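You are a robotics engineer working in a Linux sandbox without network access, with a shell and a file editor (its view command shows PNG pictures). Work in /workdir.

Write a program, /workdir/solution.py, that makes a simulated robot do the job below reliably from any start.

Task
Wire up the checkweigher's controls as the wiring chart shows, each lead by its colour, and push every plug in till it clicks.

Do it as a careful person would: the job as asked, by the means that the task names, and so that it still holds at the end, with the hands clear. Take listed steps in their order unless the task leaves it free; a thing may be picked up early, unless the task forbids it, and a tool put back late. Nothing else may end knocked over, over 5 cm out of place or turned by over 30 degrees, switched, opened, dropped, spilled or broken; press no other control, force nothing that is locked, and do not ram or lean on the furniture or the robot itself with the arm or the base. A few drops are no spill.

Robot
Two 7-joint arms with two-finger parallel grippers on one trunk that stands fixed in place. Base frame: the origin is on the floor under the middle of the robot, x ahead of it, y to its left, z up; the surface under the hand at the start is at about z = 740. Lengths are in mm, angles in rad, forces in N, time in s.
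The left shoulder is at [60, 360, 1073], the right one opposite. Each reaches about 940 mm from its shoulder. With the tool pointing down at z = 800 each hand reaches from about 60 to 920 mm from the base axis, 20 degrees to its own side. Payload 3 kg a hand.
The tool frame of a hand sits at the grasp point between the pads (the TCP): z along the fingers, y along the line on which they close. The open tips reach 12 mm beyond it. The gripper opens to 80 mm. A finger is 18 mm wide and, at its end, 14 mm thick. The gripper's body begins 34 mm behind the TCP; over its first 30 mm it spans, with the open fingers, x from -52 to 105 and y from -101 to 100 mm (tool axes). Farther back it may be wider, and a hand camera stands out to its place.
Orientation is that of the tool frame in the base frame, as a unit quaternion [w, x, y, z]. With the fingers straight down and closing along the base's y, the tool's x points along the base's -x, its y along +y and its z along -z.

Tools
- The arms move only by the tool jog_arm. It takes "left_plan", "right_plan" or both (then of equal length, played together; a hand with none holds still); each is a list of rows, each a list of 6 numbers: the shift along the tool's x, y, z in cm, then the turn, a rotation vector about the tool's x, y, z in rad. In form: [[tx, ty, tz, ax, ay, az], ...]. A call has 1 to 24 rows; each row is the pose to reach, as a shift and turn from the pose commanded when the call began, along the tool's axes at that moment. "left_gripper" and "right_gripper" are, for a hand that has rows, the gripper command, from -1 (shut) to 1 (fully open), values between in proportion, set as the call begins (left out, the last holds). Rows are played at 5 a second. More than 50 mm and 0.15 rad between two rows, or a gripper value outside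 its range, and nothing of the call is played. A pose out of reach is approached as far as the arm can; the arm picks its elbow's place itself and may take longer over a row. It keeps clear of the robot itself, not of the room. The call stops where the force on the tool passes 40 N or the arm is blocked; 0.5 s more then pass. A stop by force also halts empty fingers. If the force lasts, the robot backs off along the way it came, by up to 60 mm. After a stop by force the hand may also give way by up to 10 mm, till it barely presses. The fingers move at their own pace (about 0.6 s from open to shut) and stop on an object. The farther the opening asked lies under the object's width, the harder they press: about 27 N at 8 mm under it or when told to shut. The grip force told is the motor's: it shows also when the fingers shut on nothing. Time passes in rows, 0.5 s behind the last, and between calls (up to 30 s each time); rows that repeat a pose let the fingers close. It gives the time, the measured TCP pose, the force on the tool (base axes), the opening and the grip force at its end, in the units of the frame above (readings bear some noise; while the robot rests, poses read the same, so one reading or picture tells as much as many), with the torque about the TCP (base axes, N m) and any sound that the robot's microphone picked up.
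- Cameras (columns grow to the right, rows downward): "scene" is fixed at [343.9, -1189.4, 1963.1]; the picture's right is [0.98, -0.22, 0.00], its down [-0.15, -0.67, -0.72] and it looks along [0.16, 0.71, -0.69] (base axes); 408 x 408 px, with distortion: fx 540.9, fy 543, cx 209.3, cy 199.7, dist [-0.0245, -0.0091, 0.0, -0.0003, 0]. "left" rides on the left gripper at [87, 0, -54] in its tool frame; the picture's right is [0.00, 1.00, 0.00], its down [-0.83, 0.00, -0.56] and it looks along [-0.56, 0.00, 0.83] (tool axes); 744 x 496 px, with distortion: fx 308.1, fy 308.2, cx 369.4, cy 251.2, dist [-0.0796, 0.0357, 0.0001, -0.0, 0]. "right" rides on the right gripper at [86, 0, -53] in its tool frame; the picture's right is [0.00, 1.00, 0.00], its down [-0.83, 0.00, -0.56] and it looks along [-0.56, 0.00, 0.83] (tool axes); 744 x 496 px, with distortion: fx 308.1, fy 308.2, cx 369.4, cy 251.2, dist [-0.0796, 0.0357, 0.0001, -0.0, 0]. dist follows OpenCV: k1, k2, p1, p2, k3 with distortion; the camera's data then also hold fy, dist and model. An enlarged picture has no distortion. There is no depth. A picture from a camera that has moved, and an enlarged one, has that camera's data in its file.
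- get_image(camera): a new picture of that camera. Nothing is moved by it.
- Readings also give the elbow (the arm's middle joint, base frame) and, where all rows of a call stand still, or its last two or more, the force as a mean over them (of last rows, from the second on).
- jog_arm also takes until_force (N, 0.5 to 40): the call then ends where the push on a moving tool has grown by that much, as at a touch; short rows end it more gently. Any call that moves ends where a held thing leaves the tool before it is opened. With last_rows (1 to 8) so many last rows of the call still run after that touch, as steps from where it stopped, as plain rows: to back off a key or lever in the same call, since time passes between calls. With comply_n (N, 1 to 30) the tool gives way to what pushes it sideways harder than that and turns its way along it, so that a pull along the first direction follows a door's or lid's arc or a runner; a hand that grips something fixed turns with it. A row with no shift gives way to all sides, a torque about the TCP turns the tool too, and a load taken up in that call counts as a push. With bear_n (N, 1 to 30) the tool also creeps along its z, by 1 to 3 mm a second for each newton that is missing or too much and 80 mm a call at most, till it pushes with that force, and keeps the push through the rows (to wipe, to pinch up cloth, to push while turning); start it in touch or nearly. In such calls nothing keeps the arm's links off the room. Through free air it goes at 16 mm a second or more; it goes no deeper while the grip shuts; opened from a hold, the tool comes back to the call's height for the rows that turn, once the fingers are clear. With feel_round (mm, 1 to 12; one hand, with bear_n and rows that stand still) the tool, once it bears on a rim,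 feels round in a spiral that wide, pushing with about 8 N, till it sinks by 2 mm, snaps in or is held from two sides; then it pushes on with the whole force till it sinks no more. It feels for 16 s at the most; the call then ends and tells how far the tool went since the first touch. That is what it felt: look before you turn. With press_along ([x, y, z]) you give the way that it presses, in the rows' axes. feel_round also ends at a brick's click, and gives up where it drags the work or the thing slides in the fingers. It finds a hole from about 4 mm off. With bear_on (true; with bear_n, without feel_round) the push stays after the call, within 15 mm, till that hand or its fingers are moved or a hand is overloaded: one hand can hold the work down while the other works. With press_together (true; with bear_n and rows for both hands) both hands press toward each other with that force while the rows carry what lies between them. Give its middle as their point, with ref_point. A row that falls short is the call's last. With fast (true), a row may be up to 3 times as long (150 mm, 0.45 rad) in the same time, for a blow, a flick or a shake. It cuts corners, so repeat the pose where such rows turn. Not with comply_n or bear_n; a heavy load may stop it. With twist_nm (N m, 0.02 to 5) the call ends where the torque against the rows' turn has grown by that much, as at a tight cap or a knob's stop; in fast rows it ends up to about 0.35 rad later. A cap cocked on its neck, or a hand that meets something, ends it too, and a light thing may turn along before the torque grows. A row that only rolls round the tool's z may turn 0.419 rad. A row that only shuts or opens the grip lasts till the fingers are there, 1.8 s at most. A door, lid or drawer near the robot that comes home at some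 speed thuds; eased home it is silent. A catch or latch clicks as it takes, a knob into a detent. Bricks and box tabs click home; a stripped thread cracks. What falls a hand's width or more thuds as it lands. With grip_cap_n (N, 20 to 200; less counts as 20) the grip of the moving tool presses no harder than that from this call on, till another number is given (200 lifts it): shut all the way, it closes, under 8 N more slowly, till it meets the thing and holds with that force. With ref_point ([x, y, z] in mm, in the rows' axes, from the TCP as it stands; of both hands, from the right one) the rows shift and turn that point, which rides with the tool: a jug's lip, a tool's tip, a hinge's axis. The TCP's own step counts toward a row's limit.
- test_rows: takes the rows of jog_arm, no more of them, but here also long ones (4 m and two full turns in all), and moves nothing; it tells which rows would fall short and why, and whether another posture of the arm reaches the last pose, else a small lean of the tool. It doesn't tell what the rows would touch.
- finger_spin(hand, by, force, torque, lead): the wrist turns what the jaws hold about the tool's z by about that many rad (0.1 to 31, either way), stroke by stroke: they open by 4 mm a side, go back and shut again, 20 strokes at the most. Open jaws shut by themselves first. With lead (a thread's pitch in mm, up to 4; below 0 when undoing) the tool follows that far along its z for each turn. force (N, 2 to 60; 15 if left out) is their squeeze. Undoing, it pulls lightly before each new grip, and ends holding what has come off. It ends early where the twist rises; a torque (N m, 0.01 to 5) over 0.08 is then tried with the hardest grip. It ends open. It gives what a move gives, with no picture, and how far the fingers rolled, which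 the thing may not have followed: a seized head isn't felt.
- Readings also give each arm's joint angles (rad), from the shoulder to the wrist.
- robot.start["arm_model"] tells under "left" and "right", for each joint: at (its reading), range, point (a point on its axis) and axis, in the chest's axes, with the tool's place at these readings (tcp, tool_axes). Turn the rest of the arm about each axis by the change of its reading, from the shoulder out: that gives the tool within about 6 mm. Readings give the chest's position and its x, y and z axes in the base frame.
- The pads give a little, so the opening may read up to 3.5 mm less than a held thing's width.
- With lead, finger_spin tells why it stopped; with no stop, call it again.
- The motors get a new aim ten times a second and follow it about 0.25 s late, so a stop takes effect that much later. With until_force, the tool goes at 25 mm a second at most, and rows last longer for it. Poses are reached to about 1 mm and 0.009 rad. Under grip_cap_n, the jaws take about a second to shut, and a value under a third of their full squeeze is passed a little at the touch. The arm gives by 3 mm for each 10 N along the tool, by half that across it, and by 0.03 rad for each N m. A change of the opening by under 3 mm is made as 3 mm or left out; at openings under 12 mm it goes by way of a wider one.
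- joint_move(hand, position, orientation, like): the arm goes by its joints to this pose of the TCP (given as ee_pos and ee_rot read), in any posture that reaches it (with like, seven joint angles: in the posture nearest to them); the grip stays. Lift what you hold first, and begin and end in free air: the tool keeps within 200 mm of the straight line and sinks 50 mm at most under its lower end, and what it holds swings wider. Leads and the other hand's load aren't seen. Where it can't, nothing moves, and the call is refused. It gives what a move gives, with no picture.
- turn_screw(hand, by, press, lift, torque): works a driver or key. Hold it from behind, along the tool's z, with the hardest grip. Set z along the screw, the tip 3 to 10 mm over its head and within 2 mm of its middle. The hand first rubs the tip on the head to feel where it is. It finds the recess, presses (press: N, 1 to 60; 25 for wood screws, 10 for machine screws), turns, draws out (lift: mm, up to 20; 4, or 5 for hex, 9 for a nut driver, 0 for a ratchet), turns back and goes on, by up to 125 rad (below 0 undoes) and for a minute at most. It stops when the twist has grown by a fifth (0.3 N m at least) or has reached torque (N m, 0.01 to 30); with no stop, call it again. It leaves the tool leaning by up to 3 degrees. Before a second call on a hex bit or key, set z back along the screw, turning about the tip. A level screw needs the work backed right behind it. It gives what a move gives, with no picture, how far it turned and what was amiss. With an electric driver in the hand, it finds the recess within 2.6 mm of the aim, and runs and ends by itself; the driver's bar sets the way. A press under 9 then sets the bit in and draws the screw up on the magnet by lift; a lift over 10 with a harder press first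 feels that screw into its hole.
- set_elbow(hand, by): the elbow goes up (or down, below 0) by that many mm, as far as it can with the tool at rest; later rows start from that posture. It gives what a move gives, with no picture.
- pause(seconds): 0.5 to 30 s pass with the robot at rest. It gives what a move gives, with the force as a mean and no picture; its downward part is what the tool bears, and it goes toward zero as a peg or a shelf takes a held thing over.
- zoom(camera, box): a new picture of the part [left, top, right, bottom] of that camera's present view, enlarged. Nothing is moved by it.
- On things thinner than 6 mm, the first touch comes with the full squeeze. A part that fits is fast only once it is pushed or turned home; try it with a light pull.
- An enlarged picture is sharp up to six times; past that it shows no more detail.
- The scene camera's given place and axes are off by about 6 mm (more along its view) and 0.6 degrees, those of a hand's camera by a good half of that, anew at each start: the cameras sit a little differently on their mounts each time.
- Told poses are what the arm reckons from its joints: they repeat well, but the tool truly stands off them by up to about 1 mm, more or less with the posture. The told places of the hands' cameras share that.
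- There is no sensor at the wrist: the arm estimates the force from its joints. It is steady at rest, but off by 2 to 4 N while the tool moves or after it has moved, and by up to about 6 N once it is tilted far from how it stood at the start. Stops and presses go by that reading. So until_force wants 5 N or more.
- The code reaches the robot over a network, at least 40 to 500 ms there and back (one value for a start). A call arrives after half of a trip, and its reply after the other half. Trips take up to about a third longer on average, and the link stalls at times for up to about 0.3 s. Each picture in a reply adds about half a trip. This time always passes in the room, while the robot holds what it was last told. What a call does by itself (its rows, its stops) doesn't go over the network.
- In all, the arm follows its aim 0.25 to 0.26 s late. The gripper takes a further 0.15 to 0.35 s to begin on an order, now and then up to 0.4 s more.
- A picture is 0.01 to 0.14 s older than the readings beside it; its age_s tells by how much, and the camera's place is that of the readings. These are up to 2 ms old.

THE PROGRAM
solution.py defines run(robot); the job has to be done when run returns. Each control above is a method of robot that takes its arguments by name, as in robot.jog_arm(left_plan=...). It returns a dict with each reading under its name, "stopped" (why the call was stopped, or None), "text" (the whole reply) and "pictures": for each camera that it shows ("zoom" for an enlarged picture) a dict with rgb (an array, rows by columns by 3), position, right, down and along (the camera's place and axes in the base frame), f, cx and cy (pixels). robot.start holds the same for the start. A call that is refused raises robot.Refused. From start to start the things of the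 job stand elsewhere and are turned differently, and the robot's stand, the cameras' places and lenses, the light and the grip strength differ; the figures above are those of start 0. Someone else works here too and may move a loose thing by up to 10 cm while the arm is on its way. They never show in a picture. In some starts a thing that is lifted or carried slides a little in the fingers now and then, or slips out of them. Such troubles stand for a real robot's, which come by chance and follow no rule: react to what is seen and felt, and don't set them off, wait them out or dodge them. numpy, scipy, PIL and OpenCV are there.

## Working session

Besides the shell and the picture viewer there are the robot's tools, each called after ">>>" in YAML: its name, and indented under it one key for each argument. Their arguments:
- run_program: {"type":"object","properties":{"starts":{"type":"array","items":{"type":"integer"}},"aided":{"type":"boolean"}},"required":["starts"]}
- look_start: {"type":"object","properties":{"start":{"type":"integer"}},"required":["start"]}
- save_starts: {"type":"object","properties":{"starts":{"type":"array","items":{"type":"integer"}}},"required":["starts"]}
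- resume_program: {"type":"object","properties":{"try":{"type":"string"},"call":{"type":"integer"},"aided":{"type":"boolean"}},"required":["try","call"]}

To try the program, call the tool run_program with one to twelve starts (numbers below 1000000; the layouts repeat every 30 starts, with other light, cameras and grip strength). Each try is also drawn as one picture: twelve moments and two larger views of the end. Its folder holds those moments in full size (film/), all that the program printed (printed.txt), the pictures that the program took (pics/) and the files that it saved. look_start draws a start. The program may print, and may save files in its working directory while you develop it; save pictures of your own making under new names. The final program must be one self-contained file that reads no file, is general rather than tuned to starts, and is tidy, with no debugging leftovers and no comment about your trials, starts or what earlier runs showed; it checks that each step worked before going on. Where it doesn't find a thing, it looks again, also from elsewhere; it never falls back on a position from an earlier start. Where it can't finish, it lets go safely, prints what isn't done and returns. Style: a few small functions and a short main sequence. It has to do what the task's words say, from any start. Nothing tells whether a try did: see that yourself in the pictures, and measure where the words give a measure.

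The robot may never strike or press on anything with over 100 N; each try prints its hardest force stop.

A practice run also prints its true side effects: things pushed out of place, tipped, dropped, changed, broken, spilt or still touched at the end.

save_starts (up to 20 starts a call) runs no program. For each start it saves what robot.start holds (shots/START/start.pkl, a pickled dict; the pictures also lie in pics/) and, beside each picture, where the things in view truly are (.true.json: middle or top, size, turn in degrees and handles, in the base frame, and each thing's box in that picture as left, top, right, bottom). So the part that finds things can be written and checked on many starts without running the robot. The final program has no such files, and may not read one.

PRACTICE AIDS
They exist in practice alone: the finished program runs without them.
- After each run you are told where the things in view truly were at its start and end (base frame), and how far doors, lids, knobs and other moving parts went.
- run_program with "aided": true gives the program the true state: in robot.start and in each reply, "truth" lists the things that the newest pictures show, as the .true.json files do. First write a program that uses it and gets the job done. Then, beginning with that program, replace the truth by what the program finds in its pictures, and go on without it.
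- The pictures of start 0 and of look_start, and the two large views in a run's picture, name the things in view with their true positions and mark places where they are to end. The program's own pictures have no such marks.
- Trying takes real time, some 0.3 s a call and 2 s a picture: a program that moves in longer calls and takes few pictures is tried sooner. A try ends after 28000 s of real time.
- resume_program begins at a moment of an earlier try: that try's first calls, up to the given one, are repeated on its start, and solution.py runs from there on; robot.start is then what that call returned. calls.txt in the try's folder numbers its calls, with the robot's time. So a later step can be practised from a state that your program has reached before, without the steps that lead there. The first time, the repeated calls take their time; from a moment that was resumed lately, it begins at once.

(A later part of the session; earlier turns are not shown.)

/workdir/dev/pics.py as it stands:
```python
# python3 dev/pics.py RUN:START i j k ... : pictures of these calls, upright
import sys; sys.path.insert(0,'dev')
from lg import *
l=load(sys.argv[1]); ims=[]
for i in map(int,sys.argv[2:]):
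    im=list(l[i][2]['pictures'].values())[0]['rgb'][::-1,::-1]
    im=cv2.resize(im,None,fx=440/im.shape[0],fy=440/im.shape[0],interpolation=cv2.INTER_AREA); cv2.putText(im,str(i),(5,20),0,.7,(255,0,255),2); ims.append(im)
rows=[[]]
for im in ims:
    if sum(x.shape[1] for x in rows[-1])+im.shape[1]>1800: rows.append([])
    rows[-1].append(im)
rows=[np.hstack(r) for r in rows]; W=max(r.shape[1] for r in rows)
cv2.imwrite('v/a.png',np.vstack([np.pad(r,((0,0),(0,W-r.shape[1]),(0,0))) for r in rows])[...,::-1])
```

>>> run_program:
  starts: [74,76,77,78,79,94,98,100,102,105,106,109]

```text
start 74: the program ran to its end; ended at 463 s after 275 calls; force stops 0; side effects: none; picture: runs/024_start74/film.png
truly, at the start (base frame, mm): green lead middle [482.0, 12.0, 743.0]; green plug middle [599.0, 72.0, 747.0], turned -81.0 degrees; green plug middle [612.0, -11.0, 747.0], turned -81.0 degrees; yellow lead middle [473.0, 177.0, 743.0]; yellow plug middle [596.0, 221.0, 747.0], turned -89.0 degrees; yellow plug middle [598.0, 137.0, 747.0], turned -89.0 degrees; red lead middle [415.0, -124.0, 744.0]; red plug middle [539.0, -84.0, 747.0], turned -88.0 degrees; red plug middle [539.0, -166.0, 747.0], turned -90.0 degrees; blue lead middle [507.0, -84.0, 743.0]; blue plug middle [635.0, -54.0, 747.0], turned -96.0 degrees; blue plug middle [626.0, -138.0, 747.0], turned -96.0 degrees; black lead middle [448.0, -302.0, 743.0]; black plug middle [555.0, -227.0, 747.0], turned -74.0 degrees; black plug middle [579.0, -308.0, 747.0], turned -74.0 degrees
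truly, at the end (base frame, mm): green lead middle [573.0, 61.0, 758.0]; green plug middle [695.0, 115.0, 779.0], turned -90.0 degrees; green plug middle [695.0, 14.0, 780.0], turned -90.0 degrees; yellow lead middle [585.0, 94.0, 763.0]; yellow plug middle [695.0, 215.0, 780.0], turned -90.0 degrees; yellow plug middle [695.0, -28.0, 780.0], turned -90.0 degrees; red lead middle [591.0, -203.0, 762.0]; red plug middle [695.0, -70.0, 780.0], turned -90.0 degrees; red plug middle [695.0, -340.0, 780.0], turned -90.0 degrees; blue lead middle [574.0, -181.0, 759.0]; blue plug middle [695.0, -112.0, 780.0], turned -90.0 degrees; blue plug middle [695.0, -249.0, 780.0], turned -91.0 degrees; black lead middle [591.0, -288.0, 764.0]; black plug middle [695.0, -154.0, 780.0], turned -90.0 degrees; black plug middle [695.0, -425.0, 780.0], turned -90.0 degrees

start 76: the program ran to its end; ended at 587 s after 287 calls; force stops 0; side effects: none; picture: runs/024_start76/film.png
truly, at the start (base frame, mm): green lead middle [505.0, 265.0, 743.0]; green plug middle [634.0, 289.0, 747.0], turned -99.0 degrees; green plug middle [622.0, 206.0, 747.0], turned -99.0 degrees; yellow lead middle [523.0, 373.0, 743.0]; yellow plug middle [649.0, 410.0, 747.0], turned -92.0 degrees; yellow plug middle [645.0, 326.0, 747.0], turned -92.0 degrees; red lead middle [495.0, 40.0, 743.0]; red plug middle [619.0, 82.0, 747.0], turned -90.0 degrees; red plug middle [620.0, -2.0, 747.0], turned -90.0 degrees; blue lead middle [548.0, 80.0, 744.0]; blue plug middle [669.0, 131.0, 747.0], turned -87.0 degrees; blue plug middle [674.0, 46.0, 747.0], turned -87.0 degrees; black lead middle [429.0, -109.0, 740.0]; black plug middle [558.0, -87.0, 747.0], turned -99.0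 degrees; black plug middle [546.0, -169.0, 747.0], turned -99.0 degrees
truly, at the end (base frame, mm): green lead middle [623.0, 261.0, 757.0]; green plug middle [744.0, 315.0, 779.0], turned -90.0 degrees; green plug middle [745.0, 214.0, 780.0], turned -90.0 degrees; yellow lead middle [634.0, 294.0, 761.0]; yellow plug middle [744.0, 415.0, 779.0], turned -90.0 degrees; yellow plug middle [744.0, 172.0, 779.0], turned -90.0 degrees; red lead middle [640.0, -4.0, 761.0]; red plug middle [745.0, 130.0, 780.0], turned -90.0 degrees; red plug middle [745.0, -140.0, 780.0], turned -90.0 degrees; blue lead middle [624.0, 18.0, 758.0]; blue plug middle [745.0, 88.0, 780.0], turned -90.0 degrees; blue plug middle [745.0, -50.0, 780.0], turned -90.0 degrees; black lead middle [641.0, -89.0, 763.0]; black plug middle [745.0, 46.0, 780.0], turned -90.0 degrees; black plug middle [745.0, -225.0, 780.0], turned -90.0 degrees

start 77: the program ran to its end; ended at 520 s after 306 calls; force stops 0; side effects: none; picture: runs/024_start77/film.png
truly, at the start (base frame, mm): green lead middle [484.0, 146.0, 744.0]; green plug middle [614.0, 164.0, 747.0], turned -100.0 degrees; green plug middle [599.0, 83.0, 747.0], turned -101.0 degrees; yellow lead middle [539.0, 307.0, 743.0]; yellow plug middle [656.0, 367.0, 747.0], turned -81.0 degrees; yellow plug middle [668.0, 284.0, 747.0], turned -81.0 degrees; red lead middle [546.0, -49.0, 743.0]; red plug middle [676.0, -29.0, 747.0], turned -100.0 degrees; red plug middle [662.0, -111.0, 747.0], turned -100.0 degrees; blue lead middle [560.0, 83.0, 743.0]; blue plug middle [685.0, 124.0, 747.0], turned -90.0 degrees; blue plug middle [684.0, 40.0, 747.0], turned -90.0 degrees; black lead middle [454.0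, -141.0, 742.0]; black plug middle [585.0, -154.0, 747.0], turned -114.0 degrees; black plug middle [551.0, -230.0, 747.0], turned -114.0 degrees
truly, at the end (base frame, mm): green lead middle [623.0, 213.0, 759.0]; green plug middle [745.0, 265.0, 780.0], turned -90.0 degrees; green plug middle [745.0, 164.0, 780.0], turned -90.0 degrees; yellow lead middle [634.0, 245.0, 764.0]; yellow plug middle [745.0, 365.0, 780.0], turned -90.0 degrees; yellow plug middle [745.0, 122.0, 780.0], turned -90.0 degrees; red lead middle [641.0, -54.0, 760.0]; red plug middle [745.0, 80.0, 780.0], turned -90.0 degrees; red plug middle [745.0, -190.0, 780.0], turned -90.0 degrees; blue lead middle [625.0, -29.0, 757.0]; blue plug middle [744.0, 38.0, 779.0], turned -91.0 degrees; blue plug middle [745.0, -100.0, 780.0], turned -90.0 degrees; black lead middle [641.0, -139.0, 761.0]; black plug middle [745.0, -4.0, 780.0], turned -90.0 degrees; black plug middle [745.0, -275.0, 780.0], turned -90.0 degrees

start 78: the program ran to its end; ended at 482 s after 259 calls; force stops 0; side effects: none; picture: runs/024_start78/film.png
truly, at the start (base frame, mm): green lead middle [522.0, 235.0, 743.0]; green plug middle [644.0, 283.0, 747.0], turned -87.0 degrees; green plug middle [648.0, 199.0, 747.0], turned -87.0 degrees; yellow lead middle [542.0, 430.0, 743.0]; yellow plug middle [673.0, 432.0, 747.0], turned -108.0 degrees; yellow plug middle [647.0, 352.0, 747.0], turned -108.0 degrees; red lead middle [551.0, -51.0, 743.0]; red plug middle [667.0, 11.0, 747.0], turned -80.0 degrees; red plug middle [681.0, -71.0, 747.0], turned -80.0 degrees; blue lead middle [526.0, 77.0, 743.0]; blue plug middle [632.0, 155.0, 747.0], turned -72.0 degrees; blue plug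 middle [657.0, 75.0, 747.0], turned -72.0 degrees; black lead middle [517.0, -218.0, 743.0]; black plug middle [624.0, -142.0, 747.0], turned -74.0 degrees; black plug middle [648.0, -223.0, 747.0], turned -74.0 degrees
truly, at the end (base frame, mm): green lead middle [623.0, 262.0, 759.0]; green plug middle [745.0, 315.0, 780.0], turned -90.0 degrees; green plug middle [745.0, 214.0, 780.0], turned -90.0 degrees; yellow lead middle [635.0, 294.0, 763.0]; yellow plug middle [745.0, 415.0, 780.0], turned -90.0 degrees; red lead middle [641.0, -6.0, 761.0]; red plug middle [745.0, 130.0, 780.0], turned -89.0 degrees; red plug middle [745.0, -140.0, 780.0], turned -90.0 degrees; blue lead middle [625.0, 21.0, 758.0]; blue plug middle [745.0, 88.0, 780.0], turned -90.0 degrees; blue plug middle [745.0, -50.0, 780.0], turned -90.0 degrees; black lead middle [641.0, -89.0, 762.0]; black plug middle [745.0, 46.0, 780.0], turned -90.0 degrees; black plug middle [745.0, -225.0, 780.0], turned -90.0 degrees

start 79: the program ran to its end; ended at 467 s after 269 calls; force stops 0; side effects: none; picture: runs/024_start79/film.png
truly, at the start (base frame, mm): green lead middle [530.0, 201.0, 743.0]; green plug middle [654.0, 243.0, 747.0], turned -90.0 degrees; green plug middle [654.0, 159.0, 747.0], turned -90.0 degrees; yellow lead middle [535.0, 351.0, 743.0]; yellow plug middle [666.0, 362.0, 747.0], turned -104.0 degrees; yellow plug middle [646.0, 281.0, 747.0], turned -104.0 degrees; red lead middle [488.0, -12.0, 743.0]; red plug middle [605.0, 48.0, 747.0], turned -82.0 degrees; red plug middle [617.0, -35.0, 747.0], turned -82.0 degrees; blue lead middle [546.0, 74.0, 744.0]; blue plug middle [668.0, 124.0, 747.0], turned -86.0 degrees; blue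 plug middle [673.0, 41.0, 747.0], turned -86.0 degrees; black lead middle [473.0, -252.0, 743.0]; black plug middle [566.0, -159.0, 747.0], turned -64.0 degrees; black plug middle [603.0, -234.0, 747.0], turned -64.0 degrees
truly, at the end (base frame, mm): green lead middle [623.0, 211.0, 759.0]; green plug middle [745.0, 265.0, 780.0], turned -90.0 degrees; green plug middle [745.0, 164.0, 780.0], turned -90.0 degrees; yellow lead middle [635.0, 244.0, 763.0]; yellow plug middle [745.0, 365.0, 780.0], turned -90.0 degrees; yellow plug middle [745.0, 122.0, 780.0], turned -90.0 degrees; red lead middle [640.0, -54.0, 762.0]; red plug middle [745.0, 80.0, 780.0], turned -90.0 degrees; red plug middle [745.0, -190.0, 780.0], turned -90.0 degrees; blue lead middle [624.0, -33.0, 759.0]; blue plug middle [745.0, 38.0, 780.0], turned -90.0 degrees; blue plug middle [745.0, -100.0, 780.0], turned -90.0 degrees; black lead middle [640.0, -139.0, 764.0]; black plug middle [745.0, -4.0, 780.0], turned -90.0 degrees; black plug middle [745.0, -275.0, 780.0], turned -90.0 degrees

start 94: the program ran to its end; ended at 526 s after 291 calls; force stops 0; side effects: none; picture: runs/024_start94/film.png
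truly, at the start (base frame, mm): green lead middle [415.0, 108.0, 743.0]; green plug middle [540.0, 150.0, 747.0], turned -90.0 degrees; green plug middle [540.0, 66.0, 747.0], turned -90.0 degrees; yellow lead middle [438.0, 239.0, 743.0]; yellow plug middle [555.0, 298.0, 747.0], turned -82.0 degrees; yellow plug middle [567.0, 215.0, 747.0], turned -82.0 degrees; red lead middle [396.0, -124.0, 744.0]; red plug middle [507.0, -54.0, 747.0], turned -75.0 degrees; red plug middle [528.0, -135.0, 747.0], turned -75.0 degrees; blue lead middle [451.0, -46.0, 743.0]; blue plug middle [574.0, 10.0, 747.0], turned -84.0 degrees; blue plug middle [574.0, -75.0, 747.0], turned -81.0 degrees; black lead middle [430.0, -380.0, 743.0]; black plug middle [535.0, -301.0, 747.0], turned -72.0 degrees; black plug middle [561.0, -380.0, 747.0], turned -72.0 degrees; wiring chart middle [884.0, 57.0, 873.0], turned -92.0 degrees
truly, at the end (base frame, mm): green lead middle [523.0, 112.0, 759.0]; green plug middle [645.0, 165.0, 780.0], turned -90.0 degrees; green plug middle [645.0, 64.0, 780.0], turned -90.0 degrees; yellow lead middle [535.0, 144.0, 763.0]; yellow plug middle [645.0, 265.0, 780.0], turned -90.0 degrees; yellow plug middle [645.0, 22.0, 780.0], turned -90.0 degrees; red lead middle [542.0, -158.0, 764.0]; red plug middle [645.0, -20.0, 780.0], turned -90.0 degrees; red plug middle [645.0, -290.0, 780.0], turned -90.0 degrees; blue lead middle [525.0, -135.0, 758.0]; blue plug middle [645.0, -62.0, 780.0], turned -90.0 degrees; blue plug middle [645.0, -200.0, 780.0], turned -90.0 degrees; black lead middle [541.0, -239.0, 763.0]; black plug middle [645.0, -104.0, 780.0], turned -90.0 degrees; black plug middle [645.0, -375.0, 780.0], turned -90.0 degrees

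start 98: the program ran to its end; ended at 473 s after 255 calls; force stops 0; side effects: none; picture: runs/024_start98/film.png
truly, at the start (base frame, mm): green lead middle [469.0, 182.0, 743.0]; green plug middle [600.0, 189.0, 747.0], turned -106.0 degrees; green plug middle [578.0, 108.0, 747.0], turned -106.0 degrees; yellow lead middle [453.0, 297.0, 743.0]; yellow plug middle [583.0, 320.0, 747.0], turned -99.0 degrees; yellow plug middle [570.0, 237.0, 747.0], turned -99.0 degrees; red lead middle [422.0, -94.0, 744.0]; red plug middle [522.0, -8.0, 747.0], turned -66.0 degrees; red plug middle [552.0, -85.0, 747.0], turned -67.0 degrees; blue lead middle [497.0, -40.0, 743.0]; blue plug middle [604.0, 35.0, 747.0], turned -73.0 degrees; blue plug middle [629.0, -46.0, 747.0], turned -73.0 degrees; black lead middle [399.0, -179.0, 744.0]; black plug middle [527.0, -209.0, 747.0], turned -115.0 degrees; black plug middle [489.0, -271.0, 747.0], turned -121.0 degrees
truly, at the end (base frame, mm): green lead middle [573.0, 162.0, 759.0]; green plug middle [695.0, 215.0, 780.0], turned -90.0 degrees; green plug middle [695.0, 114.0, 780.0], turned -90.0 degrees; yellow lead middle [585.0, 194.0, 763.0]; yellow plug middle [695.0, 315.0, 780.0], turned -90.0 degrees; yellow plug middle [695.0, 72.0, 780.0], turned -90.0 degrees; red lead middle [590.0, -104.0, 765.0]; red plug middle [695.0, 30.0, 780.0], turned -90.0 degrees; red plug middle [695.0, -240.0, 780.0], turned -90.0 degrees; blue lead middle [574.0, -80.0, 759.0]; blue plug middle [695.0, -12.0, 780.0], turned -90.0 degrees; blue plug middle [695.0, -150.0, 780.0], turned -90.0 degrees; black lead middle [590.0, -189.0, 765.0]; black plug middle [695.0, -54.0, 780.0], turned -90.0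 degrees; black plug middle [695.0, -325.0, 780.0], turned -90.0 degrees

start 100: the program ran to its end; ended at 457 s after 255 calls; force stops 0; side effects: none; picture: runs/024_start100/film.png
truly, at the start (base frame, mm): green lead middle [508.0, 122.0, 743.0]; green plug middle [624.0, 183.0, 747.0], turned -81.0 degrees; green plug middle [638.0, 101.0, 747.0], turned -81.0 degrees; yellow lead middle [493.0, 297.0, 743.0]; yellow plug middle [621.0, 327.0, 747.0], turned -96.0 degrees; yellow plug middle [613.0, 244.0, 747.0], turned -96.0 degrees; red lead middle [527.0, -93.0, 743.0]; red plug middle [658.0, -91.0, 747.0], turned -108.0 degrees; red plug middle [632.0, -171.0, 747.0], turned -108.0 degrees; blue lead middle [523.0, 11.0, 743.0]; blue plug middle [647.0, 54.0, 747.0], turned -89.0 degrees; blue plug middle [648.0, -30.0, 747.0], turned -89.0 degrees; black lead middle [553.0, -302.0, 743.0]; black plug middle [675.0, -255.0, 747.0], turned -88.0 degrees; black plug middle [679.0, -339.0, 747.0], turned -88.0 degrees
truly, at the end (base frame, mm): green lead middle [623.0, 162.0, 758.0]; green plug middle [745.0, 215.0, 780.0], turned -90.0 degrees; green plug middle [745.0, 114.0, 780.0], turned -90.0 degrees; yellow lead middle [635.0, 194.0, 763.0]; yellow plug middle [745.0, 315.0, 780.0], turned -90.0 degrees; yellow plug middle [745.0, 72.0, 780.0], turned -90.0 degrees; red lead middle [641.0, -105.0, 760.0]; red plug middle [745.0, 30.0, 780.0], turned -90.0 degrees; red plug middle [745.0, -240.0, 780.0], turned -90.0 degrees; blue lead middle [625.0, -80.0, 757.0]; blue plug middle [745.0, -12.0, 780.0], turned -90.0 degrees; blue plug middle [745.0, -150.0, 780.0], turned -90.0 degrees; black lead middle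 [641.0, -189.0, 762.0]; black plug middle [745.0, -54.0, 780.0], turned -90.0 degrees; black plug middle [745.0, -325.0, 780.0], turned -90.0 degrees

start 102: the program ran to its end; ended at 490 s after 255 calls; force stops 0; side effects: none; picture: runs/024_start102/film.png
truly, at the start (base frame, mm): green lead middle [418.0, 48.0, 743.0]; green plug middle [526.0, 122.0, 747.0], turned -74.0 degrees; green plug middle [549.0, 41.0, 747.0], turned -74.0 degrees; yellow lead middle [418.0, 193.0, 743.0]; yellow plug middle [521.0, 275.0, 747.0], turned -70.0 degrees; yellow plug middle [549.0, 195.0, 747.0], turned -70.0 degrees; red lead middle [436.0, -170.0, 743.0]; red plug middle [560.0, -128.0, 747.0], turned -90.0 degrees; red plug middle [561.0, -212.0, 747.0], turned -90.0 degrees; blue lead middle [446.0, -60.0, 743.0]; blue plug middle [568.0, -13.0, 747.0], turned -87.0 degrees; blue plug middle [572.0, -96.0, 747.0], turned -87.0 degrees; black lead middle [415.0, -337.0, 743.0]; black plug middle [528.0, -270.0, 747.0], turned -78.0 degrees; black plug middle [545.0, -352.0, 747.0], turned -78.0 degrees; wiring chart middle [859.0, -158.0, 873.0], turned -89.0 degrees
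truly, at the end (base frame, mm): green lead middle [523.0, 112.0, 759.0]; green plug middle [645.0, 165.0, 780.0], turned -90.0 degrees; green plug middle [645.0, 64.0, 780.0], turned -90.0 degrees; yellow lead middle [535.0, 144.0, 763.0]; yellow plug middle [645.0, 265.0, 780.0], turned -90.0 degrees; yellow plug middle [645.0, 22.0, 780.0], turned -90.0 degrees; red lead middle [541.0, -155.0, 761.0]; red plug middle [645.0, -20.0, 780.0], turned -90.0 degrees; red plug middle [645.0, -290.0, 780.0], turned -90.0 degrees; blue lead middle [525.0, -129.0, 758.0]; blue plug middle [645.0, -62.0, 780.0], turned -90.0 degrees; blue plug middle [645.0, -200.0, 780.0], turned -90.0 degrees; black lead middle [541.0, -239.0, 762.0]; black plug middle [645.0, -104.0, 780.0], turned -89.0 degrees; black plug middle [645.0, -375.0, 780.0], turned -90.0 degrees

start 105: the program ran to its end; ended at 495 s after 302 calls; force stops 0; side effects: none; picture: runs/024_start105/film.png
truly, at the start (base frame, mm): green lead middle [467.0, 95.0, 745.0]; green plug middle [572.0, 173.0, 747.0], turned -70.0 degrees; green plug middle [599.0, 94.0, 748.0], turned -76.0 degrees; yellow lead middle [402.0, 306.0, 742.0]; yellow plug middle [533.0, 296.0, 747.0], turned -113.0 degrees; yellow plug middle [501.0, 219.0, 747.0], turned -113.0 degrees; red lead middle [417.0, -24.0, 743.0]; red plug middle [555.0, 13.0, 748.0], turned -84.0 degrees; red plug middle [526.0, -70.0, 747.0], turned -91.0 degrees; blue lead middle [491.0, 52.0, 743.0]; blue plug middle [629.0, 45.0, 747.0], turned -109.0 degrees; blue plug middle [583.0, -31.0, 747.0], turned -108.0 degrees; black lead middle [417.0, -198.0, 743.0]; black plug middle [536.0, -142.0, 747.0], turned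 -83.0 degrees; black plug middle [545.0, -225.0, 747.0], turned -83.0 degrees
truly, at the end (base frame, mm): green lead middle [573.0, 162.0, 758.0]; green plug middle [695.0, 215.0, 780.0], turned -90.0 degrees; green plug middle [695.0, 114.0, 780.0], turned -90.0 degrees; yellow lead middle [585.0, 195.0, 763.0]; yellow plug middle [695.0, 315.0, 780.0], turned -90.0 degrees; yellow plug middle [695.0, 72.0, 780.0], turned -90.0 degrees; red lead middle [591.0, -104.0, 762.0]; red plug middle [695.0, 30.0, 780.0], turned -90.0 degrees; red plug middle [695.0, -240.0, 780.0], turned -90.0 degrees; blue lead middle [574.0, -80.0, 759.0]; blue plug middle [695.0, -12.0, 780.0], turned -90.0 degrees; blue plug middle [695.0, -150.0, 780.0], turned -90.0 degrees; black lead middle [590.0, -188.0, 762.0]; black plug middle [694.0, -54.0, 779.0], turned -90.0 degrees; black plug middle [695.0, -325.0, 780.0], turned -90.0 degrees

start 106: the program ran to its end; ended at 2956 s after 1880 calls; force stops 0; side effects: none; picture: runs/024_start106/film.png
truly, at the start (base frame, mm): green lead middle [505.0, 265.0, 743.0]; green plug middle [634.0, 289.0, 747.0], turned -99.0 degrees; green plug middle [622.0, 206.0, 747.0], turned -99.0 degrees; yellow lead middle [523.0, 373.0, 743.0]; yellow plug middle [649.0, 410.0, 747.0], turned -92.0 degrees; yellow plug middle [645.0, 326.0, 747.0], turned -92.0 degrees; red lead middle [495.0, 40.0, 743.0]; red plug middle [619.0, 82.0, 747.0], turned -90.0 degrees; red plug middle [620.0, -2.0, 747.0], turned -90.0 degrees; blue lead middle [548.0, 80.0, 744.0]; blue plug middle [669.0, 131.0, 747.0], turned -87.0 degrees; blue plug middle [674.0, 46.0, 747.0], turned -87.0 degrees; black lead middle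 [429.0, -109.0, 740.0]; black plug middle [558.0, -87.0, 747.0], turned -99.0 degrees; black plug middle [546.0, -169.0, 747.0], turned -99.0 degrees
truly, at the end (base frame, mm): green lead middle [498.0, 262.0, 744.0]; green plug middle [641.0, 299.0, 747.0], turned -87.0 degrees; green plug middle [602.0, 209.0, 747.0], turned -90.0 degrees; yellow lead middle [501.0, 356.0, 743.0]; yellow plug middle [603.0, 411.0, 747.0], turned -90.0 degrees; yellow plug middle [644.0, 321.0, 747.0], turned -93.0 degrees; red lead middle [491.0, 71.0, 743.0]; red plug middle [601.0, 125.0, 747.0], turned -93.0 degrees; red plug middle [621.0, -16.0, 747.0], turned -115.0 degrees; blue lead middle [533.0, -3.0, 749.0]; blue plug middle [403.0, 62.0, 631.0], turned 13.0 degrees; blue plug middle [745.0, -50.0, 780.0], turned -90.0 degrees; black lead middle [639.0, -93.0, 765.0]; black plug middle [744.0, 45.0, 779.0], turned -86.0 degrees; black plug middle [745.0, -225.0, 780.0], turned -90.0 degrees
Not done: the blue lead is not plugged into port 4.
Not done: the green lead is not plugged into port 1.
Not done: the green lead is not plugged into load cell.
Not done: the yellow lead is not plugged into port 2.
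Not done: the yellow lead is not plugged into photo eye.
Not done: the red lead is not plugged into port 3.
Not done: the red lead is not plugged into belt encoder.

start 109: the program ran to its end; ended at 518 s after 266 calls; force stops 0; side effects: none; picture: runs/024_start109/film.png
truly, at the start (base frame, mm): green lead middle [530.0, 201.0, 743.0]; green plug middle [654.0, 243.0, 747.0], turned -90.0 degrees; green plug middle [654.0, 159.0, 747.0], turned -90.0 degrees; yellow lead middle [535.0, 351.0, 743.0]; yellow plug middle [666.0, 362.0, 747.0], turned -104.0 degrees; yellow plug middle [646.0, 281.0, 747.0], turned -104.0 degrees; red lead middle [488.0, -12.0, 743.0]; red plug middle [605.0, 48.0, 747.0], turned -82.0 degrees; red plug middle [617.0, -35.0, 747.0], turned -82.0 degrees; blue lead middle [546.0, 74.0, 744.0]; blue plug middle [668.0, 124.0, 747.0], turned -86.0 degrees; blue plug middle [673.0, 41.0, 747.0], turned -86.0 degrees; black lead middle [473.0, -252.0, 743.0]; black plug middle [566.0, -159.0, 747.0], turned -64.0 degrees; black plug middle [603.0, -234.0, 747.0], turned -64.0 degrees
truly, at the end (base frame, mm): green lead middle [623.0, 210.0, 758.0]; green plug middle [745.0, 265.0, 779.0], turned -90.0 degrees; green plug middle [745.0, 164.0, 780.0], turned -90.0 degrees; yellow lead middle [635.0, 244.0, 763.0]; yellow plug middle [745.0, 365.0, 780.0], turned -90.0 degrees; yellow plug middle [745.0, 122.0, 780.0], turned -90.0 degrees; red lead middle [640.0, -55.0, 761.0]; red plug middle [745.0, 80.0, 780.0], turned -90.0 degrees; red plug middle [744.0, -190.0, 779.0], turned -89.0 degrees; blue lead middle [624.0, -33.0, 758.0]; blue plug middle [745.0, 38.0, 780.0], turned -90.0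 degrees; blue plug middle [745.0, -100.0, 780.0], turned -90.0 degrees; black lead middle [640.0, -140.0, 764.0]; black plug middle [745.0, -4.0, 780.0], turned -90.0 degrees; black plug middle [745.0, -275.0, 780.0], turned -90.0 degrees
```

```bash
cd /workdir; head -90 runs/024_start106/dbg.txt | cut -c1-170; grep -c . runs/024_start106/dbg.txt; grep "held" runs/024_start106/dbg.txt | head -70
```

```text
#12 cal left [758.0 128.1 779.7] -0.38 [3.32, -1.112, 0.676, 0.002, -0.0, 0.004] 17 1.00
#20 cal left [760.8 124.5 779.7] -0.42 [-0.807, 0.905, 3.069, 0.007, 0.001, 0.004] 35 0.00
#30 cal right [758.4 129.6 779.7] 0.16 [1.141, -1.063, 1.319, -0.001, -0.002, 0.0] 20 0.00
#33  seen blue [-91.6 -79.9] 2.07 1.00 0.48
#34  seen blue [-97.0 4.7] 3.69 0.98 0.55
#34 blue reject valve right
#37   close [-90.2 -84.1] 3.66 0.57
#37   entry 0 0 covered 0.00 -> 0.00
#41   grasp [0.1 0.2 0.2] 13.70 [-1.2 0.5 0.7]
#45   held [-0.1 -1.3 -0.3] 0.48 0.61 13.30 blue
#47   before [-3.6 -0.1 0.2] [-1.6 -0.4 0.0]
#48   push [9.6 0.3 -0.7] [-21.0 -1.7 2.3] 13.30 heard: snap
#54  seen blue [-95.2 3.2] 18.49 0.97 0.52
#56 blue port 4 left
#59   close [-95.9 2.6] 18.57 0.62
#59   entry 0 0 covered 0.00 -> 0.00
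#63   grasp [-0.7 0.4 0.2] 13.30 [0.6 -1.3 0.3]
#67   held [2.3 -2.4 -4.2] -0.67 0.45 13.30 blue
#75  seen blue [-114.5 -23.0] 14.56 0.93 0.54
#75 blue port 4 left
#78   close [-113.6 -21.0] 14.03 0.58
#78   entry 0 0 covered -0.00 -> -0.00
#82   grasp [-0.4 0.2 0.2] 13.30 [1.2 -1.0 -0.5]
#86   held [2.4 -2.5 -3.8] -0.18 0.46 13.30 blue
#89    ! [] stopped in row 6 (left hand): the force on the tool changed by as much as was asked; the commanded pose now lies on the row's line, as far along as the tool g
#94  seen blue [-133.3 -32.3] 26.29 0.96 0.54
#94 blue port 4 left
#97   close [-132.3 -31.1] 26.84 0.58
#97   entry 9 0 covered 148.42 -> 19.89
#101   grasp [-0.7 0.5 -0.1] 13.50 [2.3 -0.5 0.2]
#105   held [0.4 -2.6 -2.7] -5.46 0.51 13.50 blue
#107   before [-3.3 -0.0 0.5] [0.3 -1.2 -0.7]
#108   push [4.9 0.1 -5.4] [-30.7 3.4 -2.8] 13.50 
#111   held [-3.2 -2.7 -2.9] 6.43 0.50 13.50 blue
#113   before [-3.7 -0.0 0.4] [0.6 0.4 -1.4]
#114   push [7.9 -0.2 -4.3] [-24.2 2.8 -3.0] 13.50 
#115   push [12.5 -0.2 -5.0] [-21.3 1.7 -4.7] 13.70 
#118   held [0.3 -2.2 0.8] -7.04 0.31 13.50 blue
#120   before [-2.7 -0.1 1.5] [1.2 -1.3 -1.0]
#121   push [16.6 0.2 1.4] [-2.2 0.3 -0.6] 13.50 
#122   push [16.7 0.2 1.3] [-12.8 2.2 1.3] 13.50 
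#125   held [-0.2 -2.1 0.7] -7.09 0.29 13.50 blue
#128    ! [] stopped in row 6 (left hand): the force on the tool changed by as much as was asked; the commanded pose now lies on the row's line, as far along as the tool 
#133  seen blue [-159.4 -28.2] 30.96 0.89 0.54
#133 blue port 4 left
#136   close [-158.8 -26.7] 31.80 0.57
#136   entry 0 3 covered 59.05 -> 23.97
#140   grasp [0.3 -0.3 0.0] 13.50 [0.6 0.3 -1.4]
#144   held [2.6 -2.3 -3.3] -2.09 0.49 13.50 blue
#147    ! [] stopped in row 7 (left hand): the force on the tool changed by as much as was asked; the commanded pose now lies on the row's line, as far along as the tool 
#152  seen blue [-166.8 -24.2] 33.87 0.98 0.53
#152 blue port 4 left
#155   close [-166.9 -22.9] 34.67 0.58
#155   entry 0 0 covered -0.00 -> -0.00
#159   grasp [0.4 -0.0 -0.1] 13.50 [2.3 -0.1 -0.8]
#163   held [2.8 -2.5 -3.9] -1.37 0.46 13.30 blue
#171  seen blue [-168.5 -29.0] 42.49 0.91 0.54
#171 blue port 4 left
#174   close [-167.9 -27.5] 41.30 0.57
#174   entry 0 0 covered -0.00 -> -0.00
#178   grasp [-0.1 -0.1 0.2] 13.30 [1.2 -0.8 -1.4]
#182   held [2.5 -2.7 -4.1] -1.57 0.48 13.30 blue
#190  seen blue [-170.0 -28.7] 44.88 0.99 0.55
#190 blue port 4 left
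#193   close [-169.5 -27.2] 43.48 0.56
#193   entry 0 0 covered -0.00 -> -0.00
#197   grasp [-0.0 0.4 0.2] 13.30 [1.4 -1.0 -0.6]
#201   held [2.1 -2.4 -4.0] -1.46 0.46 13.30 blue
#209  seen green [-134.5 161.7] -9.24 0.81 0.49
#210  seen green [-147.1 80.2] -8.75 0.79 0.54
#210 green port 1 left
#213   close [-146.7 79.0] -9.50 0.60
#213   entry 0 0 covered -0.00 -> -0.00
#217   grasp [-0.5 0.2 0.5] 13.50 [1.3 0.9 -1.0]
#219    ! steep route [-1.97, -0.646, 2.428, 2.236, 1.655, 0.206, -1.133]
#221   held [2.0 -2.3 -4.0] -0.82 0.45 13.50 green
#229  seen green [-169.2 83.4] -1.36 0.83 0.60
#230  seen green [-125.7 172.7] 3.51 0.82 0.48
#230 green port 1 left
#233   close [-168.6 82.4] -1.19 0.59
#233   entry 0 0 covered 0.00 -> 0.00
#237   grasp [-0.2 0.5 -0.2] 13.50 [0.9 -0.6 -0.7]
#239    ! steep route [-1.864, -0.653, 2.377, 2.295, 1.655, 0.166, -0.939]
#241   held [2.5 -2.6 -3.3] -0.95 0.51 13.50 green
#249  seen green [-124.2 177.0] 5.56 0.83 0.50
#250  seen green [-168.3 83.4] -1.23 0.82 0.59
#250 green port 1 left
#253   close [-167.7 82.0] -0.74 0.58
#253   entry 0 0 covered 0.00 -> 0.00
#257   grasp [-0.4 0.2 0.0] 13.50 [0.5 0.4 -0.8]
685
#45   held [-0.1 -1.3 -0.3] 0.48 0.61 13.30 blue
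#67   held [2.3 -2.4 -4.2] -0.67 0.45 13.30 blue
#86   held [2.4 -2.5 -3.8] -0.18 0.46 13.30 blue
#105   held [0.4 -2.6 -2.7] -5.46 0.51 13.50 blue
#111   held [-3.2 -2.7 -2.9] 6.43 0.50 13.50 blue
#118   held [0.3 -2.2 0.8] -7.04 0.31 13.50 blue
#125   held [-0.2 -2.1 0.7] -7.09 0.29 13.50 blue
#144   held [2.6 -2.3 -3.3] -2.09 0.49 13.50 blue
#163   held [2.8 -2.5 -3.9] -1.37 0.46 13.30 blue
#182   held [2.5 -2.7 -4.1] -1.57 0.48 13.30 blue
#201   held [2.1 -2.4 -4.0] -1.46 0.46 13.30 blue
#221   held [2.0 -2.3 -4.0] -0.82 0.45 13.50 green
#241   held [2.5 -2.6 -3.3] -0.95 0.51 13.50 green
#261   held [2.8 -2.3 -3.4] -0.66 0.49 13.50 green
#281   held [3.4 -2.4 -3.7] -0.52 0.48 13.50 green
#301   held [3.6 -2.7 -3.4] -0.49 0.49 13.30 green
#321   held [2.2 -2.3 -3.9] -0.68 0.52 13.30 green
#341   held [3.1 -2.3 -3.2] -0.53 0.52 13.50 green
#361   held [2.8 -2.3 -3.5] -0.34 0.53 13.30 green
#381   held [1.7 -2.4 -4.1] -0.96 0.51 13.30 yellow
#401   held [2.8 -2.4 -4.2] -0.57 0.52 13.30 yellow
#421   held [2.7 -2.4 -3.8] -0.16 0.55 13.30 yellow
#441   held [3.4 -2.2 -4.8] -0.65 0.48 13.30 yellow
#461   held [2.0 -2.3 -4.6] -0.45 0.50 13.30 yellow
#481   held [2.2 -2.4 -3.3] -0.43 0.52 13.30 yellow
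#501   held [3.2 -2.5 -3.9] -0.19 0.52 13.30 yellow
#521   held [2.7 -2.6 -3.5] -0.45 0.52 13.30 yellow
#541   held [3.0 -2.2 -3.5] -0.45 0.51 13.50 red
#561   held [3.2 -2.3 -3.3] -0.57 0.50 13.50 red
#581   held [3.7 -2.4 -3.5] -0.46 0.47 13.50 red
#601   held [3.7 -2.2 -3.9] -0.45 0.51 13.30 red
#621   held [2.8 -2.7 -3.7] -0.84 0.51 13.30 red
#641   held [3.4 -2.4 -4.0] -0.61 0.51 13.30 red
#661   held [3.0 -2.4 -3.6] -0.77 0.52 13.30 red
#681   held [3.4 -2.4 -3.8] -0.89 0.52 13.30 red
#703   held [0.6 -1.1 0.4] 0.53 0.57 13.70 black
#723   held [1.8 -1.3 -0.9] 1.18 0.56 13.50 black
#805   held [4.2 -2.2 -3.6] -0.28 0.48 13.50 green
#825   held [3.2 -2.6 -3.6] -0.91 0.46 13.30 green
#845   held [4.4 -2.6 -4.1] -0.30 0.47 13.30 green
#865   held [3.1 -2.4 -3.6] -0.69 0.47 13.50 green
#885   held [4.4 -2.2 -3.4] -0.67 0.45 13.50 green
#905   held [4.1 -2.2 -3.8] 0.05 0.51 13.30 green
#925   held [4.4 -2.4 -4.4] -0.54 0.49 13.30 green
#945   held [3.9 -2.3 -3.6] -0.63 0.49 13.30 green
#965   held [3.7 -2.6 -4.6] -0.90 0.49 13.30 yellow
#985   held [3.0 -2.3 -4.7] -0.65 0.51 13.30 yellow
#1005   held [3.8 -2.6 -4.2] -0.83 0.51 13.30 yellow
#1025   held [4.0 -2.5 -4.4] -0.19 0.48 13.30 yellow
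#1045   held [3.6 -2.4 -4.2] -0.85 0.50 13.30 yellow
#1065   held [3.9 -2.5 -3.6] -0.71 0.52 13.30 yellow
#1085   held [3.8 -2.5 -4.4] -0.78 0.51 13.30 yellow
#1105   held [3.6 -2.4 -4.6] -1.25 0.51 13.30 yellow
#1125   held [5.3 -2.5 -3.2] -0.51 0.52 13.30 red
#1145   held [4.0 -2.6 -3.6] -0.85 0.49 13.30 red
#1165   held [4.9 -2.6 -3.1] -0.96 0.48 13.50 red
#1185   held [4.7 -2.6 -3.2] -0.64 0.50 13.50 red
#1205   held [3.8 -2.3 -3.5] -0.92 0.52 13.30 red
#1225   held [3.8 -2.2 -3.5] -0.82 0.51 13.50 red
#1245   held [4.0 -2.1 -3.0] -0.64 0.52 13.50 red
#1251   held [-2.3 -2.3 -4.7] 13.65 0.48 13.20 red
#1271   held [2.4 -2.5 -3.3] -0.49 0.53 13.50 red
#1354   held [1.7 -2.4 -3.2] -0.29 0.50 13.30 green
#1374   held [2.3 -2.5 -3.5] -0.28 0.49 13.50 green
#1394   held [2.4 -2.5 -3.6] -0.11 0.45 13.30 green
#1414   held [2.6 -2.5 -3.8] -0.65 0.48 13.30 green
#1434   held [2.2 -2.3 -3.3] -0.43 0.49 13.50 green
#1454   held [2.6 -2.2 -3.2] -0.43 0.48 13.50 green
#1474   held [2.2 -2.6 -2.9] -1.25 0.51 13.50 green
#1481   held [1.5 -1.8 -0.1] -2.36 0.29 13.20 green
```

View /workdir/runs/024_start106/film.png

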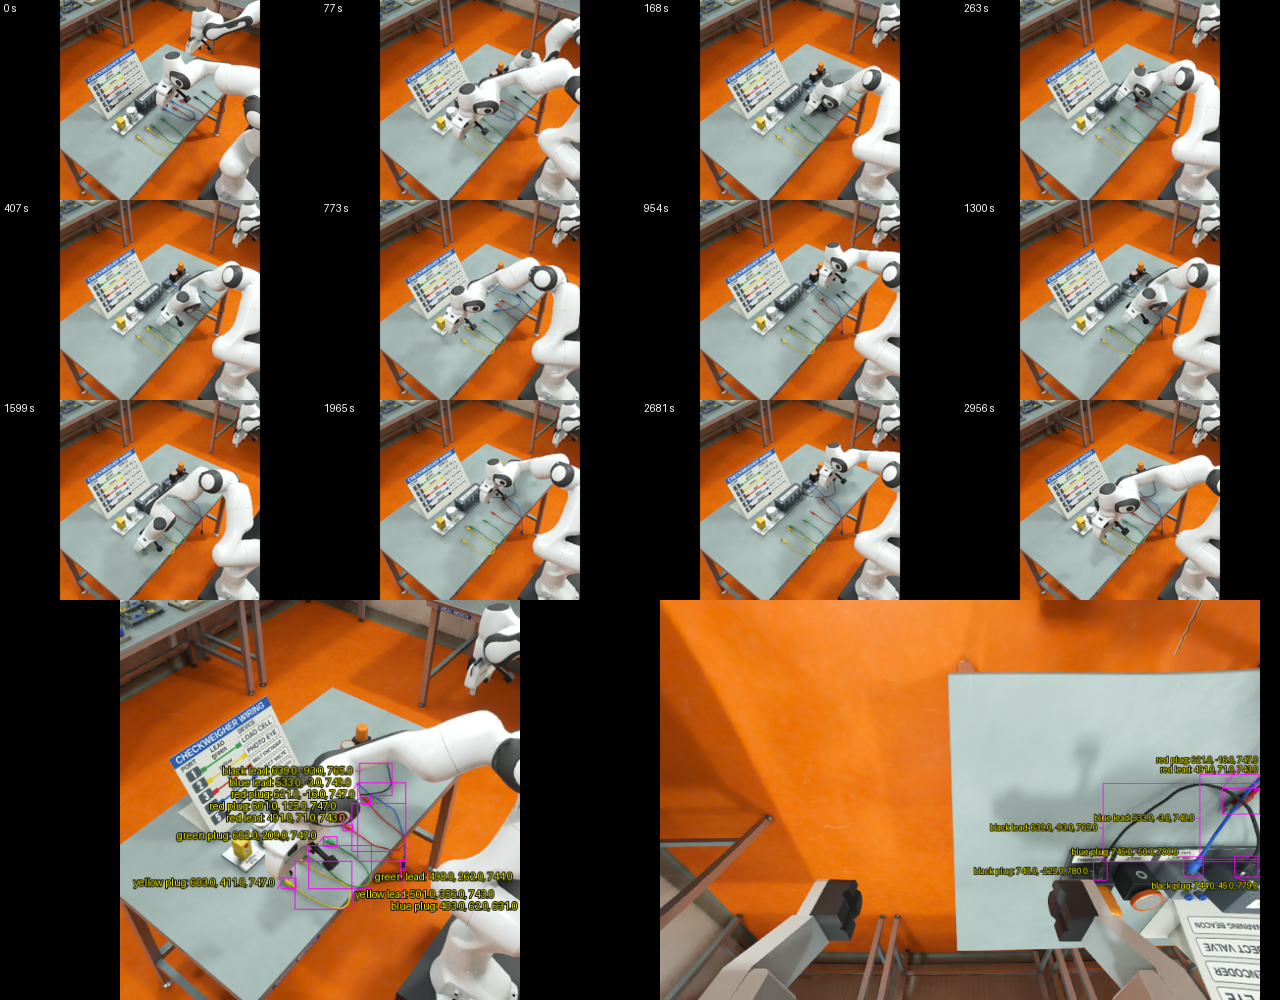

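```bash
cd /workdir; python3 dev/lg.py 24:106 0 30 | cut -c1-200; python3 dev/pics.py 24:106 4 6 8 10 12 14 16 18 20
```

```text
0 start {}
1 1.3 1 {} [620.2, -136.6, 1078.4] [0.2, 0.5, 0.4] 80.0  [] []
2 3.9 10 {} [479.6, -480.1, 1019.9] [-0.2, 1.8, 0.3] 80.0  [] []
3 6.7 11 {'left_gripper': 1.0} [499.0, 59.9, 910.0] [0.6, -1.5, -0.8] 80.0  [] []
4 get_image {'camera': 'left'}
5 19.5 9 {'left_gripper': 1.0} [688.0, 163.8, 869.1] [1.4, 0.6, -1.2] 80.0  [] []
6 get_image {'camera': 'left'}
7 22.1 9 {'left_gripper': 1.0} [668.4, 164.1, 829.4] [0.9, 1.0, 0.9] 80.0  [] []
8 get_image {'camera': 'left'}
9 24.6 8 {'left_gripper': 1.0} [668.0, 354.1, 828.9] [1.0, -1.3, -0.7] 80.0  [] []
10 get_image {'camera': 'left'}
11 27.1 9 {'left_gripper': 1.0} [687.4, 353.6, 869.7] [0.4, -0.9, -1.6] 80.0  [] []
12 get_image {'camera': 'left'}
13 38.5 13 {'left_gripper': 1.0} [687.9, 133.9, 869.0] [0.9, -0.6, -1.4] 80.0  [] []
14 get_image {'camera': 'left'}
15 41.0 9 {'left_gripper': 1.0} [667.8, 134.0, 829.5] [0.6, -1.3, -1.3] 80.0  [] []
16 get_image {'camera': 'left'}
17 43.4 8 {'left_gripper': 1.0} [668.3, 324.0, 829.8] [0.2, -0.4, -1.1] 80.0  [] []
18 get_image {'camera': 'left'}
19 46.0 9 {'left_gripper': 1.0} [687.8, 324.1, 869.5] [0.9, -1.1, -0.2] 80.0  [] []
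20 get_image {'camera': 'left'}
21 64.9 1 {} [688.6, 323.7, 889.5] [0.3, 0.4, -1.5] 80.0  [] []
22 67.2 8 {} [479.9, 479.5, 1020.6] [1.6, -0.5, -2.4] 80.0  [] []
23 71.6 19 {'right_gripper': 1.0} [689.9, 64.2, 869.8] [-0.6, -1.0, -0.6] 80.0  [] []
24 get_image {'camera': 'right'}
25 74.1 9 {'right_gripper': 1.0} [670.0, 64.9, 829.7] [-2.3, -0.5, -0.9] 80.0  [] []
26 get_image {'camera': 'right'}
27 76.7 9 {'right_gripper': 1.0} [668.7, -144.9, 829.6] [-0.9, 1.2, -0.3] 80.0  [] []
28 get_image {'camera': 'right'}
29 79.2 9 {'right_gripper': 1.0} [688.8, -145.5, 869.6] [-0.7, 0.5, 0.3] 80.0  [] []
30 get_image {'camera': 'right'}
```

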